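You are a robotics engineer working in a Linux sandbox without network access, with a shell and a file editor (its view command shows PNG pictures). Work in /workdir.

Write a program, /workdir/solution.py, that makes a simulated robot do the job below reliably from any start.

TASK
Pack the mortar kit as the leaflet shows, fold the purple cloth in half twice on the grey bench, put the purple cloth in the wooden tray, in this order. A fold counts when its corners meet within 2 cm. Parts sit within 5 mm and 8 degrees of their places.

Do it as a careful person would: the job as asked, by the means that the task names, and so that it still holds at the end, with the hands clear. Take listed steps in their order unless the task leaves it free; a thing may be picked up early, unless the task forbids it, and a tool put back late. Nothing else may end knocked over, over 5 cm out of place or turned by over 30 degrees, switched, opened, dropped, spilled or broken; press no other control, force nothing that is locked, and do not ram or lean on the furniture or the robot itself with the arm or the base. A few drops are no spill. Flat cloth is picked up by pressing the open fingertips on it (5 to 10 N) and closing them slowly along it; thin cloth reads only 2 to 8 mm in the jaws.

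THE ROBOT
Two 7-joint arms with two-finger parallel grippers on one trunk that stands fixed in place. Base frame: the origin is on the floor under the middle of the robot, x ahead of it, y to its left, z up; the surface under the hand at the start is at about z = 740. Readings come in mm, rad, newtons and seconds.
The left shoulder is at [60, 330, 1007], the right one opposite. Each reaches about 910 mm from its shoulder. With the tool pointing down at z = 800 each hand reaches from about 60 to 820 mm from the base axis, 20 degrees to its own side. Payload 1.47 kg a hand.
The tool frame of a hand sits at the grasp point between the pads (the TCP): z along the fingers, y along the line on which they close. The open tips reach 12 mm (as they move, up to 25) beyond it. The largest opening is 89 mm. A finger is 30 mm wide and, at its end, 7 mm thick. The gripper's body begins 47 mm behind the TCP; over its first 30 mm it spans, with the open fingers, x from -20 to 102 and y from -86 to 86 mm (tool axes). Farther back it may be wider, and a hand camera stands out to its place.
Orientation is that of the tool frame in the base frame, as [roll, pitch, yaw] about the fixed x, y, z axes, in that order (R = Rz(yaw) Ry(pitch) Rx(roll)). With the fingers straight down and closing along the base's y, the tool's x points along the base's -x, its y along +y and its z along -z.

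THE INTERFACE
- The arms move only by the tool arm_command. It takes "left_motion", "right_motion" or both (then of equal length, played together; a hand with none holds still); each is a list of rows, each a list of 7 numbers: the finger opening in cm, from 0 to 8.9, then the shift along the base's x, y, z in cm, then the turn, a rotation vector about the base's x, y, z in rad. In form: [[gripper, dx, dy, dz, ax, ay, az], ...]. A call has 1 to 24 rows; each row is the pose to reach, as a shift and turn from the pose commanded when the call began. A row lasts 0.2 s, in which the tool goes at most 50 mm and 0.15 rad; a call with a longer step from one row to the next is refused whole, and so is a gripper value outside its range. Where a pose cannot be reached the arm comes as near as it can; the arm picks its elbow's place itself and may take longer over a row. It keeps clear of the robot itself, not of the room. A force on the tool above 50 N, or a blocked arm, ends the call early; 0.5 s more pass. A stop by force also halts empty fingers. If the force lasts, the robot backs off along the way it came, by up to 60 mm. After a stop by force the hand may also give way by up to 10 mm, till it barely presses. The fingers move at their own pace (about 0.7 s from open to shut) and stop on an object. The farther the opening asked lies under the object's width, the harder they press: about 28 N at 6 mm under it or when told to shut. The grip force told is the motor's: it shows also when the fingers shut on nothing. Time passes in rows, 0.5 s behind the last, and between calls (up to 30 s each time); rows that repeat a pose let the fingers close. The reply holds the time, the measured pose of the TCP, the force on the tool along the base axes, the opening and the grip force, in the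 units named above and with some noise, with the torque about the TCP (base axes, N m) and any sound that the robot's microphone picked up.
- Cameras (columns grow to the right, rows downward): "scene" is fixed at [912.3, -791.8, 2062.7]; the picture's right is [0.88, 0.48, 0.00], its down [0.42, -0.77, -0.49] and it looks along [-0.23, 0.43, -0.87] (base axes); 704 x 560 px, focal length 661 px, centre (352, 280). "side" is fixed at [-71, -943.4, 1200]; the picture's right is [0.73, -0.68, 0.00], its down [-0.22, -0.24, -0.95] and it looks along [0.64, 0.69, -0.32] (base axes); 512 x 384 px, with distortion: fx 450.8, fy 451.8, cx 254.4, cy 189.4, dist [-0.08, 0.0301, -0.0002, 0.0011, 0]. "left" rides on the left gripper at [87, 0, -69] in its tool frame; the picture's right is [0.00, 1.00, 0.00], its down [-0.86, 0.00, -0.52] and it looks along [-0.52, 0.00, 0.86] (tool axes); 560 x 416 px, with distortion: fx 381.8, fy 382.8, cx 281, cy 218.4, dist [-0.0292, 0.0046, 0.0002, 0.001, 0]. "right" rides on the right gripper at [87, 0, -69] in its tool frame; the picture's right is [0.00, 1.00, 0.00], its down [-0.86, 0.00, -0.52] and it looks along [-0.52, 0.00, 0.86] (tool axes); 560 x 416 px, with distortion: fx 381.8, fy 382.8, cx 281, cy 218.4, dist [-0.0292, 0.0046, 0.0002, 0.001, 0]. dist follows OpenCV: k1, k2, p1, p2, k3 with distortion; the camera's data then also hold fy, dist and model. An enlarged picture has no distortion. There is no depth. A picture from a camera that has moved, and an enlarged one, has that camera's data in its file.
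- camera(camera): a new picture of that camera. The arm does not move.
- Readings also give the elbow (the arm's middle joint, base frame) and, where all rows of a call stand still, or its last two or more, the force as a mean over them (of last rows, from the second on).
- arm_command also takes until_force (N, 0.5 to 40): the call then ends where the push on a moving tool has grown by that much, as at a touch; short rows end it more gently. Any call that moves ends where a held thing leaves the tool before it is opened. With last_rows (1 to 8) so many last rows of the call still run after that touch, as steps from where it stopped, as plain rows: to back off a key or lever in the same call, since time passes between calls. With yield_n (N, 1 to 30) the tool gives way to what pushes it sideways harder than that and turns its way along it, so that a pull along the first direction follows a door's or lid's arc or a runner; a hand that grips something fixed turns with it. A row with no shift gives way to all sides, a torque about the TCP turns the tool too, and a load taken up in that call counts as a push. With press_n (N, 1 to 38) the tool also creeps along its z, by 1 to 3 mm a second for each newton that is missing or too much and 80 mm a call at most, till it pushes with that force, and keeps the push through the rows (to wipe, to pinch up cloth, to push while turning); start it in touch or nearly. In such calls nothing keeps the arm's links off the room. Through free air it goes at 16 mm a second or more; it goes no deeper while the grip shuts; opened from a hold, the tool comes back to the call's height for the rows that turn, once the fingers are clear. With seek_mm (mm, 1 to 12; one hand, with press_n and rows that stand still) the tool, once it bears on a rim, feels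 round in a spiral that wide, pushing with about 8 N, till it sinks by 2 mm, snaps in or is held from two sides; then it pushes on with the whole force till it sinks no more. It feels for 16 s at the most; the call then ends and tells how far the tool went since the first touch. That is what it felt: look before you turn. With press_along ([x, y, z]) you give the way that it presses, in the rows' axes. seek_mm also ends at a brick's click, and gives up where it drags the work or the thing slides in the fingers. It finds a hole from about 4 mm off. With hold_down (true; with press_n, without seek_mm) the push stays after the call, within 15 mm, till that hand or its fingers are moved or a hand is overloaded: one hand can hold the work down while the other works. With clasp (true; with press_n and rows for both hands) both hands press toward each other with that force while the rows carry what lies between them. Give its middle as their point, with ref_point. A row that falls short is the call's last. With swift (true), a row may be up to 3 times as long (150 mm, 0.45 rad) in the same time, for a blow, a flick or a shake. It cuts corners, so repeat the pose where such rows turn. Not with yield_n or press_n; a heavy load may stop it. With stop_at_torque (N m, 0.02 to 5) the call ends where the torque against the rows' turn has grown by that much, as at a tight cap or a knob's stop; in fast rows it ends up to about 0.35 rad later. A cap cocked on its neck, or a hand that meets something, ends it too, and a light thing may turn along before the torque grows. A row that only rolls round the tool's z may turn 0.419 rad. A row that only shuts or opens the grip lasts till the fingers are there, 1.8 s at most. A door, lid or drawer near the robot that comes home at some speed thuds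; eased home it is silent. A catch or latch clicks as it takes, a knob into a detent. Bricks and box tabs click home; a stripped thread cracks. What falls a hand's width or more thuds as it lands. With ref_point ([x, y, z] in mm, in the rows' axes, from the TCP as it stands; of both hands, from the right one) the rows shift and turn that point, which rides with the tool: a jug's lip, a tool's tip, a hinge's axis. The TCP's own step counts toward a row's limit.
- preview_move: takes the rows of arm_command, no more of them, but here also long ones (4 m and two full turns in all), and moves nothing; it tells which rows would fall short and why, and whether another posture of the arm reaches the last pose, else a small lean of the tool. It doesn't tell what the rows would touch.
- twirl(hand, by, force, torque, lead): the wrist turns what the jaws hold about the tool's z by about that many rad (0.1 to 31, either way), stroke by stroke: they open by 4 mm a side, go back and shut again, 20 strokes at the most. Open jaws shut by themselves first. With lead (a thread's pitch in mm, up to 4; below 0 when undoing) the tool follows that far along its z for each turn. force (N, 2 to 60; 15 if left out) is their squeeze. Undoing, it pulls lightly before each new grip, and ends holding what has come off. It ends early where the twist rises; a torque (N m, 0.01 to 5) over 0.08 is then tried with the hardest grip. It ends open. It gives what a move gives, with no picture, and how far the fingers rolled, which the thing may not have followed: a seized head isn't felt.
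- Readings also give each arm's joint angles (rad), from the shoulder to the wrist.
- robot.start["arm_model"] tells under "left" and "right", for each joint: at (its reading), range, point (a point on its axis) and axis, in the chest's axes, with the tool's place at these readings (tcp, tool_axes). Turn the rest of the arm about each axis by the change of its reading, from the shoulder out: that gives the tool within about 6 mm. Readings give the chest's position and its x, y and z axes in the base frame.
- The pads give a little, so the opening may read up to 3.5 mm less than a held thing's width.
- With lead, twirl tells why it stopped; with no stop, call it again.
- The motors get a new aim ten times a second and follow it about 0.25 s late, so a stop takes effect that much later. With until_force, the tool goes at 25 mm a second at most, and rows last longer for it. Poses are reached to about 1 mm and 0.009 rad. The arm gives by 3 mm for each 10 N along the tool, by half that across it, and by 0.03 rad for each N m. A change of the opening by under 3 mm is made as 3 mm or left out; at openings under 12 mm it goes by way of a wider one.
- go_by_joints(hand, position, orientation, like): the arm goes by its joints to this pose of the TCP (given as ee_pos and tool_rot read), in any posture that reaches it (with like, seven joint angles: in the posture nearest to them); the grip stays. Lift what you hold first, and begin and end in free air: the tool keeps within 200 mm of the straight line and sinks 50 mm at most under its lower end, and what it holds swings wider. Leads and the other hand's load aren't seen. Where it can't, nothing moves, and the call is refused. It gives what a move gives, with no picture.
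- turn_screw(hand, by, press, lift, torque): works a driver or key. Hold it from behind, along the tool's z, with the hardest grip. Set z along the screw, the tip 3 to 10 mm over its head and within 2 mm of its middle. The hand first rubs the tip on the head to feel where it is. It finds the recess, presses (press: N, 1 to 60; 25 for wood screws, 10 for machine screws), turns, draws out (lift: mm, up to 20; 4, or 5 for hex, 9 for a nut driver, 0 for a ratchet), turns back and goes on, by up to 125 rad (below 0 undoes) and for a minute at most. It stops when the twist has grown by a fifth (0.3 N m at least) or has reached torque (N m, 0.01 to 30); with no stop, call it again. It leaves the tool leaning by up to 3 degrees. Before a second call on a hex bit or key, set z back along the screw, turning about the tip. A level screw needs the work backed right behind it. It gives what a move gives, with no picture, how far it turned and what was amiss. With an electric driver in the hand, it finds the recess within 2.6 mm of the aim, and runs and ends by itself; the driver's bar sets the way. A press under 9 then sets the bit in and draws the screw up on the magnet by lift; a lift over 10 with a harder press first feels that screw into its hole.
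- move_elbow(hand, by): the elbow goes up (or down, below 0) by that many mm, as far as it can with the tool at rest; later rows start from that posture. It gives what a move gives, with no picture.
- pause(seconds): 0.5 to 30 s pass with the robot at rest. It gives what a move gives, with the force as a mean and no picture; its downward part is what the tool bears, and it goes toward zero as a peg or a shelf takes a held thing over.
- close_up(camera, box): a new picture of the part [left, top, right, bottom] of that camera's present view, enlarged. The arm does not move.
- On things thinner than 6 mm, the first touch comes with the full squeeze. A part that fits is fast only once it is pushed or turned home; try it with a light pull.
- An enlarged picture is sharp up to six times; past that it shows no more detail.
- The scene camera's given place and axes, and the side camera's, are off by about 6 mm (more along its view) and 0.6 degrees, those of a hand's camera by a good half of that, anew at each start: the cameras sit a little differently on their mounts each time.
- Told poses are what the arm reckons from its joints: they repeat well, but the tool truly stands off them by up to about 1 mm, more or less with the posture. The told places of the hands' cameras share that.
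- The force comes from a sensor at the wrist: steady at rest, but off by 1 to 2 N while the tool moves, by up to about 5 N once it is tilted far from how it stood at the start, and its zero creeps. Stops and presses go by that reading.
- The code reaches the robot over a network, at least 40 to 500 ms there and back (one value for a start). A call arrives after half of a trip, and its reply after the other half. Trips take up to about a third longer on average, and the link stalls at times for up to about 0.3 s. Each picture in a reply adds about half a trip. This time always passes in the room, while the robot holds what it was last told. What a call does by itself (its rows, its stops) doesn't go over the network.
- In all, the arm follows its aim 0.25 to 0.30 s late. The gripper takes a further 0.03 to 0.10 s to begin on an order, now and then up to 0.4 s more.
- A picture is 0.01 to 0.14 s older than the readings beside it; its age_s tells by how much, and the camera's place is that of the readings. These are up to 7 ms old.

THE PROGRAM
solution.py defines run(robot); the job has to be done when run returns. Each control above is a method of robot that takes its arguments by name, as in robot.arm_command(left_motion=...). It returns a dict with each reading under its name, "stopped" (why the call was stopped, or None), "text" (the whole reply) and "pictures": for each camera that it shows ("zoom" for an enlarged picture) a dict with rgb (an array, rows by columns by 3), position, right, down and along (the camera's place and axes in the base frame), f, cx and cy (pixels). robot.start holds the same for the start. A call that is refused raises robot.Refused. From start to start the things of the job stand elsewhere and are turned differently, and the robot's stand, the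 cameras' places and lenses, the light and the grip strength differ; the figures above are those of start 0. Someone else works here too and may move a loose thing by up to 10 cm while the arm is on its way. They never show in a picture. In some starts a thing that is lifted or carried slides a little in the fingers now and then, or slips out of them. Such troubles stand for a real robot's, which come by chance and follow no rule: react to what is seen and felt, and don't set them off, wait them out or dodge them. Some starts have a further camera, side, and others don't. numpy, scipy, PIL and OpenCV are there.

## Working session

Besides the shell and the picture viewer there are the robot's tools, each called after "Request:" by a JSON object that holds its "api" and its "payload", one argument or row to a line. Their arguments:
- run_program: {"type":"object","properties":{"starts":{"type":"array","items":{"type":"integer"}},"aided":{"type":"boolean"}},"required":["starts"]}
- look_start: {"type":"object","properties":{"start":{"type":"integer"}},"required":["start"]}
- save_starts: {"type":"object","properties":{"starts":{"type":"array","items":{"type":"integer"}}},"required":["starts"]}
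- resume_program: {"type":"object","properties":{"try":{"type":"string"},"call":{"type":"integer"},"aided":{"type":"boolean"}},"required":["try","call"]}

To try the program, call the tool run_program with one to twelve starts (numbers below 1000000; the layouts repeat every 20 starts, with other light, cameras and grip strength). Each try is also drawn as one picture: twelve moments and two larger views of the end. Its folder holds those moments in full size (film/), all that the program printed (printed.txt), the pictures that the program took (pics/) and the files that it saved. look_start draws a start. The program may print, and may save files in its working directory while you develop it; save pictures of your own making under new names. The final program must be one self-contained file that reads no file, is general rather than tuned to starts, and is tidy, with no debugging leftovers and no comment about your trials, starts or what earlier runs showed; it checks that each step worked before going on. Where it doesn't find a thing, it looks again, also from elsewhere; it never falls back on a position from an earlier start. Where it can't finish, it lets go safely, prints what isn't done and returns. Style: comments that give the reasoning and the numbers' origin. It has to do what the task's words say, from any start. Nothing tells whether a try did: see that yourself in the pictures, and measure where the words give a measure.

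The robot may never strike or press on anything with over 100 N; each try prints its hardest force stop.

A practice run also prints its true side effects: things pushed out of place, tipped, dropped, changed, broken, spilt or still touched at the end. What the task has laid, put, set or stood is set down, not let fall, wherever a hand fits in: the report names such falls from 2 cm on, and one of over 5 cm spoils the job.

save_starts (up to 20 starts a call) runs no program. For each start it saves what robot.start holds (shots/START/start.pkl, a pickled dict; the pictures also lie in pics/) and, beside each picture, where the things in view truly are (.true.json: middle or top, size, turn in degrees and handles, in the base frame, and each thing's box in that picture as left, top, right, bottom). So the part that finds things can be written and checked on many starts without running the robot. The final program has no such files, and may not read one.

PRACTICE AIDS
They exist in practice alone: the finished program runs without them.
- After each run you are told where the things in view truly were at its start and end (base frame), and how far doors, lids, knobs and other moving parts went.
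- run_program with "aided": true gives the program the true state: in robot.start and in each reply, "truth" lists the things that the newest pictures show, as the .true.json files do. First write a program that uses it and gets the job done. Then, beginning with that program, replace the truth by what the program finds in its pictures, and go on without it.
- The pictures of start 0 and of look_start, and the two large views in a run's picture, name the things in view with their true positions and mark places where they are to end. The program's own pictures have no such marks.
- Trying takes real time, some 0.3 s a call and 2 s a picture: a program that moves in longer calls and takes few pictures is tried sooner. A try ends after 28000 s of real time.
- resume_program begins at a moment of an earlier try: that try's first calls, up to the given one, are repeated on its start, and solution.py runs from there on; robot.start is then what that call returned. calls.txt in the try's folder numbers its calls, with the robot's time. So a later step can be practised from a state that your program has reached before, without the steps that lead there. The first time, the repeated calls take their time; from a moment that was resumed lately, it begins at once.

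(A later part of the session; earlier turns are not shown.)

View /workdir/my/m.png

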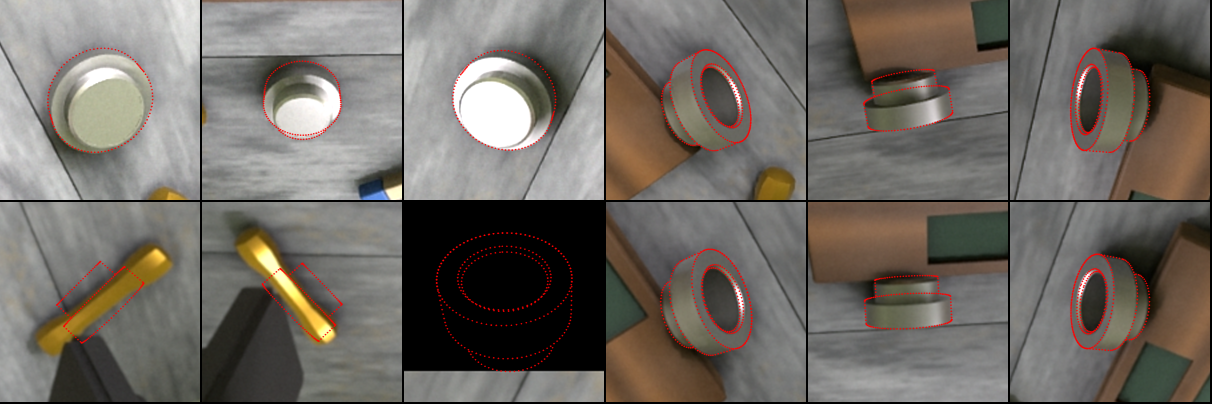

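```bash
cd /workdir && ls && ls src dev && wc -l src/*.py
```

```text
__pycache__
dev
exp
my
pics
queue.txt
runs
shots
solution.py
src
start0
dev:
c1.py
cases.py
chooks.py
cloth_only.py
drop.py
drop2.py
f1.py
full_v1.py
g1.py
g2.py
h1.py
h2.py
h3.py
h4.py
h5.py
h6.py
h7.py
h8.py
hooks.py
k1.py
k2.py
lib.py
r1.py
solution_v4.py
src_v1
src_v2
src_v3
src_v4
tum.py
tune.py

src:
a_head.py
b_arms.py
c_view.py
d_calib.py
e_shapes.py
f_things.py
g_scene.py
h_kit.py
i_cloth.py
j_run.py
   48 src/a_head.py
  168 src/b_arms.py
  125 src/c_view.py
   78 src/d_calib.py
  189 src/e_shapes.py
  256 src/f_things.py
  139 src/g_scene.py
  368 src/h_kit.py
  360 src/i_cloth.py
   20 src/j_run.py
 1751 total
```

```bash
cd /workdir && cat src/h_kit.py
```

```text
# ---------------------------------------------------------------------------- packing the kit

Part = namedtuple("Part", "width grip seat rim")
# In the leaflet's order.  width: across the jaws.  grip: the fingertips' place on the part (x, z),
# near its balance and just above where its seat's rim will be.  seat: its place on the board.
# rim: the height of the edge that it has to pass on its way in.
PARTS = {
    "mortar": Part(56, (0, 27), (-66.6, 49.6, 12), BOARD_TOP),
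    "sieve": Part(56, (0, 16), (-66.6, 49.6, 43), 57),
    "cover": Part(18, (0, 15), (-66.6, 49.6, 64), 71),
    "pestle": Part(15, (0, 6.5), (37.5, 52.6, 19), BOARD_TOP),
    "brush": Part(19, (25, 6), (8.3, -9.3, 23), BOARD_TOP),
    "scoop": Part(30, (-15, 6), (17.7, -62.3, 23), BOARD_TOP),
}
JAW_ROOM = 16.0     # the jaws open this much wider than the part
SQUEEZE = 10.0      # ordering this much less than its width gives the full 28 N


def overlap(name):
    """How far down the fingers reach on a part: it can sag by so much and still be held."""
    return SHAPES[name].height - PARTS[name].grip[1]


def grip_on(part):
    """The fingertips' place on a part, and its width there."""
    if part.tipped and not part.shape.period:
        return part.world(part.shape.solids[0].mean(0)) - UP * 8, 2 * part.shape.radius
    (along, height), width = PARTS[part.name].grip, PARTS[part.name].width
    return part.world([along, 0, height]), width


class Packer:
    """Packs the kit with the left hand, on whose side it lies."""

    hand = "left"

    def __init__(self, scene):
        self.scene, self.arms, self.things = scene, scene.arms, scene.things
        self.packed = set()
        self.fallen = set()     # the parts that may have come to lie any way up

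    def pack_all(self):
        self.measure_board()
        for name in PARTS:
            self.pack(name)
        self.check_all()

    def check_all(self):
        """Look over the packed kit and see to any part in doubt.  The cover vouches for the stack."""
        views = self.measure_board()
        for name in ("cover", "pestle", "brush", "scoop"):
            part = self.seat(name).refitted(views, 5.0, rise=5.0)
            if part.score < GOOD_FIT or not self.seated(part):
                self.pack(name)
        self.scene.park(self.hand)

    def pack(self, name):
        """Move a part until it is seen in its place; it may be moved away or slip on the way."""
        self.packed.discard(name)
        for _ in range(10):
            part = self.hover_over(name)
            if self.seated(part):
                self.packed.add(name)
                return
            if self.cramped(part):
                self.drag_clear(part)
            elif self.pick(part):
                (self.set_upright if part.tipped else self.place)(part)
        raise GiveUp(f"the {name} will not go into its place")

    def seat(self, name):
        board = self.things["board"]
        return Thing(name, board.world(PARTS[name].seat), board.yaw)

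    def seated(self, part):
        """Well inside the task's 5 mm and 8 degrees.  With one side left on a rim a part stands 2.5 too high."""
        seat, period = self.seat(part.name), part.shape.period
        off = part.place - seat.place
        return (not part.tipped and np.hypot(off[0], off[1]) < 4.2 and -3.5 < off[2] < 1.7
                and (not period or abs(wrap(part.yaw - seat.yaw, 0, period)) < 5))

    def move_board(self, board):
        """Take a new pose of the board; what is packed goes with it."""
        self.things["board"] = board
        self.things.update({name: self.seat(name) for name in self.packed})

    def measure_board(self):
        """Fit the board from close by and from opposite sides.  Returns the two views.

        The mean of the two fits is its place.  Half their difference is what the camera is still
        off by at this range, as that error turns with the hand.
        """
        camera = self.arms.camera[self.hand]
        for _ in range(3):
            board, views = self.things["board"], []
            for yaw in wrap(board.yaw, -90, 180) + np.array([0.0, 180.0]):
                self.scene.travel(self.hand, pose(at_height(board.place + 15 * heading(yaw), TRAVEL), yaw, 89))
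                views.append(self.arms.look(self.hand))
                self.hide_packed(views[-1])
            first, second = (board.refitted([view], 6.0) for view in views)
            error = (first.place - second.place) / 2
            if min(first.score, second.score) > GOOD_FIT and np.linalg.norm(error) < 4:
                self.move_board(Thing("board", first.place - error, (first.yaw + second.yaw) / 2))
                camera.mount[:3] -= views[0].told_axes.T @ error
                for view in views:
                    view.correct(camera)
                return views
            self.scene.search("board", self.hand)
            self.move_board(self.things["board"])
        raise GiveUp("the board cannot be measured")

    def hide_packed(self, view):
        view.hide([self.things[name].world(solid) for name in self.packed for solid in SHAPES[name].solids])

    def grasp(self, part):
        """The hand's pose for gripping a part, turned so that it keeps clear of the neighbours."""
        tip, width = grip_on(part)
        tip, ahead, opening = tip - UP * tip_short(width), bearing(self.hand, tip), width + JAW_ROOM
        if part.tipped and not part.shape.period:
            # The hand can lean far only with the camera up, so that goes where the part's top points.
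            yaw = wrap(azimuth(part.turn.apply(UP)), ahead)
            return pose(tip, np.clip(yaw, ahead - WRIST_RANGE - 10, ahead + WRIST_RANGE + 10), opening)
        if part.shape.period == 0:
            # The camera's side is best turned away from the leaflet and the wall.
            choices = [(yaw, abs(yaw + 90) / 100) for yaw in np.arange(-135.0, 91.0, 15.0)]
        elif part.shape.period == 180:
            choices = [(yaw, abs(yaw - ahead) / 100) for yaw in wrap(part.yaw + np.array([0, 180]), ahead)]
        else:
            # The camera sees more of a held brush or scoop from its working end.
            choices = [(wrap(part.yaw + 180, ahead), 0), (wrap(part.yaw, ahead), 1)]
        grasps = [(pose(tip, yaw, opening), cost) for yaw, cost in choices if abs(yaw - ahead) < WRIST_RANGE]
        return max(grasps, key=lambda choice: self.room(part, choice[0]) - choice[1])[0]

    def room(self, part, grasp):
        """The gap, up to 10, between the hand at this grasp and the other things."""
        gap, over = box_gaps(grasp[:3], grasp[3], hand_boxes(grasp[6]), self.scene.obstacles(part.name))
        return np.min(gap[over > -2], initial=10.0)

    def hover_over(self, name):
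        """Bring the hand over a part and measure it, if it stands upright from the turn of its grip."""
        lost = name in self.fallen
        for _ in range(6):
            if lost:
                self.look_wider(name)
            guess = self.things[name]
            if guess.tipped:
                return guess
            grasp = self.grasp(guess)
            yaws = [grasp[3]]
            if guess.place[2] > BENCH + 4:
                # Its height is unknown, which takes a second line of sight.
                yaws.insert(0, grasp[3] - 80 * np.sign(grasp[3] - bearing(self.hand, grasp)))
            views = []
            for yaw in yaws:
                above = guess.place + UP * (guess.shape.height + 55) - 8 * heading(yaw)
                self.scene.travel(self.hand, pose(in_reach(self.hand, above), yaw, 89))
                views.append(self.arms.look(self.hand))
            lost = not self.scene.find(name, views, guess.place)
            part = self.things[name]
            sure = np.linalg.norm(part.place - guess.place) < 12 and (len(views) > 1 or part.place[2] == BENCH)
            if sure and not lost:
                return part
        raise GiveUp(f"the {name} cannot be measured")

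    def look_wider(self, name):
        """Look for a part from higher up and from three sides, and failing that all over the bench."""
        scene, place, views = self.scene, at_height(self.things[name].middle, BENCH + 20), []
        for yaw in bearing(self.hand, place) + np.array([-120.0, 0.0, 120.0]):
            above = in_reach(self.hand, at_height(place + 60 * heading(yaw), BENCH + 200))
            scene.travel(self.hand, pose(above, yaw, 89))
            views.append(self.arms.look(self.hand))
        found = scene.find(name, views, place, 200.0)
        if not found or name in self.fallen:
            # More freedom always fits a little better, so it has to beat the upright pose clearly.
            found |= scene.find_fallen(name, views, place, self.things[name].score + 0.06 if found else GOOD_FIT)
            self.fallen.add(name)
            for other in PARTS:
                # In falling it may have pushed its neighbours.
                if other not in {name, *self.packed} and np.linalg.norm(self.things[other].place - place) < 150:
                    scene.find(other, views, self.things[other].place)
        if not found:
            scene.search(name, self.hand)

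    def holds(self, part):
        return abs(self.arms.width(self.hand) - grip_on(part)[1]) < 4

    def let_go(self, part):
        self.arms.move(self.hand, opening=grip_on(part)[1] + JAW_ROOM - 4, rows=3)
        self.arms.move(self.hand, by=UP * 35, step=15.0)

    def approach(self, part, goal):
        """Bring the hand to just above a part, straight over a pose.  Returns whether it got there."""
        top, turn = max(part.world(part.shape.outer)[:, 2]), abs(goal[3] - self.arms.now(self.hand)[3])
        if part.tipped or turn > 20:
            self.scene.travel(self.hand, np.r_[goal[:2], TRAVEL + 15, goal[3:]])
        return not self.arms.through([{self.hand: np.r_[goal[:2], top + rise, goal[3:]]} for rise in (40, 6)], 30.0)

    def pick(self, part):
        """Grip a part.  Returns whether it is in the jaws as planned."""
        arms, hand, grasp = self.arms, self.hand, self.grasp(part)
        if not self.approach(part, grasp):
            return False
        # The last stretch stops at a touch, in case the part has been moved under a finger.
        arms.go({hand: grasp}, step=5.0, until_force=8.0)
        if np.linalg.norm(arms.tip(hand) - grasp[:3]) > 4:
            arms.move(hand, by=UP * 35)
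            return False
        arms.go({hand: grasp})
        arms.move(hand, opening=grip_on(part)[1] - SQUEEZE, rows=5)
        if not self.holds(part):
            self.let_go(part)
        return self.holds(part)

    def carry_rows(self, part, offset, goal):
        """Rows that take a held part to a pose as low as the things on the way allow.

        The straight way competes with ways round, as it is safer to pass the stack than to cross it.
        offset: the part's origin in the hand's level axes.
        """
        start, points = self.arms.now(self.hand), self.scene.obstacles(part.name)
        length, half = part.shape.plan[0][:, :2].max(0)
        boxes = hand_boxes(grip_on(part)[1]) + [(offset[0] - length, offset[0] + length, half, offset[2])]
        lowest = BENCH + 14 - offset[2]
        # A part that is held off its middle pitches as it sags; 5 degrees lower the brush's far end by 7.
        clearance = overlap(part.name) + 2 + abs(offset[0]) / 4
        best = None
        for side in range(0, 360, 45):
            turned = np.r_[in_reach(self.hand, goal[:3] + 110 * heading(side)), goal[3:]]
            rows = np.array(between(start, turned, 20.0) + between(turned, goal, 20.0))
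            for row in rows:
                gap, over = box_gaps(row[:3], row[3], boxes, points)
                row[2] = max(lowest, row[2] + np.max(over[gap < 10], initial=-np.inf) + clearance)
            # Rise ahead of an obstacle and sink after it, by at most 15 a row.
            steps = np.abs(np.subtract.outer(np.arange(len(rows)), np.arange(len(rows))))
            rows[:, 2] = (rows[:, 2] - 15 * np.maximum(steps - 1, 0)).max(axis=1)
            cost = (np.square(rows[:, 2] - lowest + 30) * np.linalg.norm(np.diff(
                np.r_[[start], rows][:, :2], axis=0), axis=1)).sum()
            if best is None or cost < best[0]:
                best = cost, rows
        rows = list(best[1])
        return between(start, np.r_[start[:2], rows[0][2], start[3:]], 15.0) + rows + between(rows[-1], goal)

    def in_hand(self, part, offset, twist, view):
        """The held part's place and turn, or None.  It may have slid along or down the jaws, or pitched."""
        yaw, sag = self.arms.now(self.hand)[3], overlap(part.name) / 2
        along, across = heading(yaw), heading(yaw + 90)

        def posed(q):
            pitch = Rot.from_rotvec(across * q[3] / 50)
            shift = q[0] * along + q[1] * across + q[2] * UP
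            return view.tip + shift + pitch.apply(spin(yaw).apply(offset)), pitch * spin(yaw + twist)

        # One view tells a slide from the pose of the grip only roughly, so it has to fit clearly better.
        unmoved = fit(part.shape, [view], posed, [1, 1.5, 0, 0], 0.08)[1]
        q, score = fit(part.shape, [view], lambda q: posed(q - [0, 0, sag, 0]), [9, 1.5, sag + 1, 6], 0.08)
        if score > max(unmoved + 0.07, GOOD_FIT):
            return posed(q * [1, 0, 1, 1] - [0, 0, sag, 0])
        return posed(np.zeros(4)) if unmoved > 0.3 else None

    def carry(self, part, offset, place, yaw):
        """Bring the held part over a place.  Returns False if it slips out on the way."""
        arms, hand, name = self.arms, self.hand, part.name
        above = place + UP * (overlap(name) + 2) - spin(yaw).apply(offset)
        for _ in range(2):
            why = arms.play({hand: self.carry_rows(part, offset, pose(above, yaw, arms.opening[hand]))})
            if not self.holds(part):
                self.left_under_hand(name)
                return False
            if not why:
                return True
        raise GiveUp(f"the way of the {name} is blocked")

    def left_under_hand(self, name):
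        """Note that a part lies somehow, somewhere near the fingers."""
        self.things[name] = Thing(name, at_height(self.arms.tip(self.hand), BENCH), 0.0)
        self.fallen.add(name)

    def place(self, part):
        """Carry the gripped part to its seat and set it down; leaves a guess of where it ends."""
        arms, hand, name, seat = self.arms, self.hand, part.name, self.seat(part.name)
        self.fallen.discard(name)
        first_yaw = arms.now(hand)[3]
        offset = spin(-first_yaw).apply(part.place - arms.tip(hand)) * [1, 0, 1]    # the jaws centre it
        twist = 180 * round((part.yaw - first_yaw) / 180)
        yaw = wrap(seat.yaw - twist, bearing(hand, seat.place), part.shape.period) if part.shape.period else -90.0
        if not self.carry(part, offset, at_height(seat.place, BENCH + PARTS[name].rim), yaw):
            return
        view = arms.look(hand)
        held = self.in_hand(part, offset, twist, view)
        if held:
            place, turn = held
            view.hide([place + turn.apply(np.concatenate(part.shape.solids))])
            self.hide_packed(view)
            board = self.things["board"].refitted([view], 3.0)
            if board.score > GOOD_FIT:
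                self.move_board(board)
                return self.set_down(part, place + turn.apply(UP * 4) - view.tip)
        # The part or the board is not as it should be: put the part back and measure both anew.
        if self.carry(part, offset, part.place, first_yaw):
            arms.touch(hand, overlap(name) + 6)
            self.let_go(part)
        self.measure_board()

    def set_down(self, part, offset):
        """Lower the held part by touch, feeling round for the way in if it meets the rim."""
        arms, hand, spec, seat = self.arms, self.hand, PARTS[part.name], self.seat(part.name)
        yaw = arms.now(hand)[3]
        home = seat.place + UP * 4 - offset
        on_rim = home[2] + spec.rim - spec.seat[2]
        # The clearance is 1.7 or more each way, so steps of 1.8 cannot miss it.
        for along, across in ((0, 0), (1.8, 0), (-1.8, 0), (0, 1.5), (0, -1.5), (3.6, 0), (-3.6, 0), (0, 0)):
            aim = home + along * heading(yaw) + across * heading(yaw + 90)
            height = max(on_rim + 5, arms.tip(hand)[2])
            arms.through([{hand: arms.target(hand, to=at_height(p, height))} for p in (arms.tip(hand), aim)])
            arms.go({hand: arms.target(hand, to=aim - UP * 4)}, step=2.0, until_force=3.0)
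            if arms.tip(hand)[2] < on_rim - 2.5 or not self.holds(part):
                break
        self.let_go(part)
        self.things[part.name] = seat

    # -- parts that have fallen awkwardly

    def cramped(self, part):
        """Whether a part cannot be gripped as it lies: a long one on its side, or any too near a neighbour."""
        if part.shape.period and abs(part.turn.apply([0, 1, 0])[2]) > 0.45:
            return True
        return not self.things["board"].covers(part.middle) and self.room(part, self.grasp(part)) < -2

    def drag_clear(self, part):
        """Press on a part with the shut fingers and slide it to where it has the most room."""
        arms, hand, rim = self.arms, self.hand, part.world(dotted(part.shape.plan[0], 12.0)[0])
        others = [thing for name, thing in self.things.items() if name != part.name]

        def merit(shift):
            # Halfway counts too, so that it is not pushed through a neighbour.
            gaps = [min(25, *(other.gap(p + share * shift) for other in others for p in rim)) for share in (0.4, 1)]
            ahead = rim[:, 0] + shift[0]
            outside = max(0, self.scene.front - ahead.min(), ahead.max() - self.things["board"].place[0] - 120)
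            return sum(gaps) - 2 * outside - np.linalg.norm(shift) / 10

        shift = max((way * heading(side) for side in range(0, 360, 20) for way in (35, 65)), key=merit)
        over = self.approach(part, pose(part.middle, self.grasp(part)[3], 0))
        if over and arms.touch(hand, arms.tip(hand)[2] - BENCH - 2):
            start = arms.now(hand)
            arms.play({hand: [start] * 3 + between(start, arms.target(hand, by=shift), 4.0)}, press_n=4.0)
        self.left_under_hand(part.name)

    def set_upright(self, part):
        """Take a gripped, tipped part to the open cloth, the widest free place, and lean the hand to right it."""
        arms, hand = self.arms, self.hand
        if not self.scene.cloth:
            raise GiveUp(f"there is no known place to right the {part.name}")
        level = spin(-arms.now(hand)[3])
        top, body = level.apply(part.turn.apply(UP)), level.apply(part.world(part.shape.outer) - arms.tip(hand))
        place = in_reach(hand, at_height(self.scene.cloth.centre, BENCH + 25))
        yaw, tilt = bearing(hand, place), wrap(np.degrees(np.arctan2(top[0], top[2])), 90)
        if self.carry(part, np.array([body[:, 0].mean(), 0, body[:, 2].min()]), place, yaw):
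            # Round parts fall upright from 50 degrees or less.  Past a lean of 55 the gripper's body keeps
            # the part up to 15 off the bench, so only an overturned one gets more; it may take two goes.
            lean = np.clip(tilt, -25, 55 if tilt < 105 else 75)
            arms.move(hand, lean=heading(yaw) * lean)
            body_below = 56 * np.sin(np.radians(lean)) - 68 * np.cos(np.radians(lean))
            arms.touch(hand, arms.tip(hand)[2] - BENCH - max(body_below + 5, 0))
            self.let_go(part)
            self.left_under_hand(part.name)
            arms.move(hand, by=UP * 40, lean=(0, 0))
```

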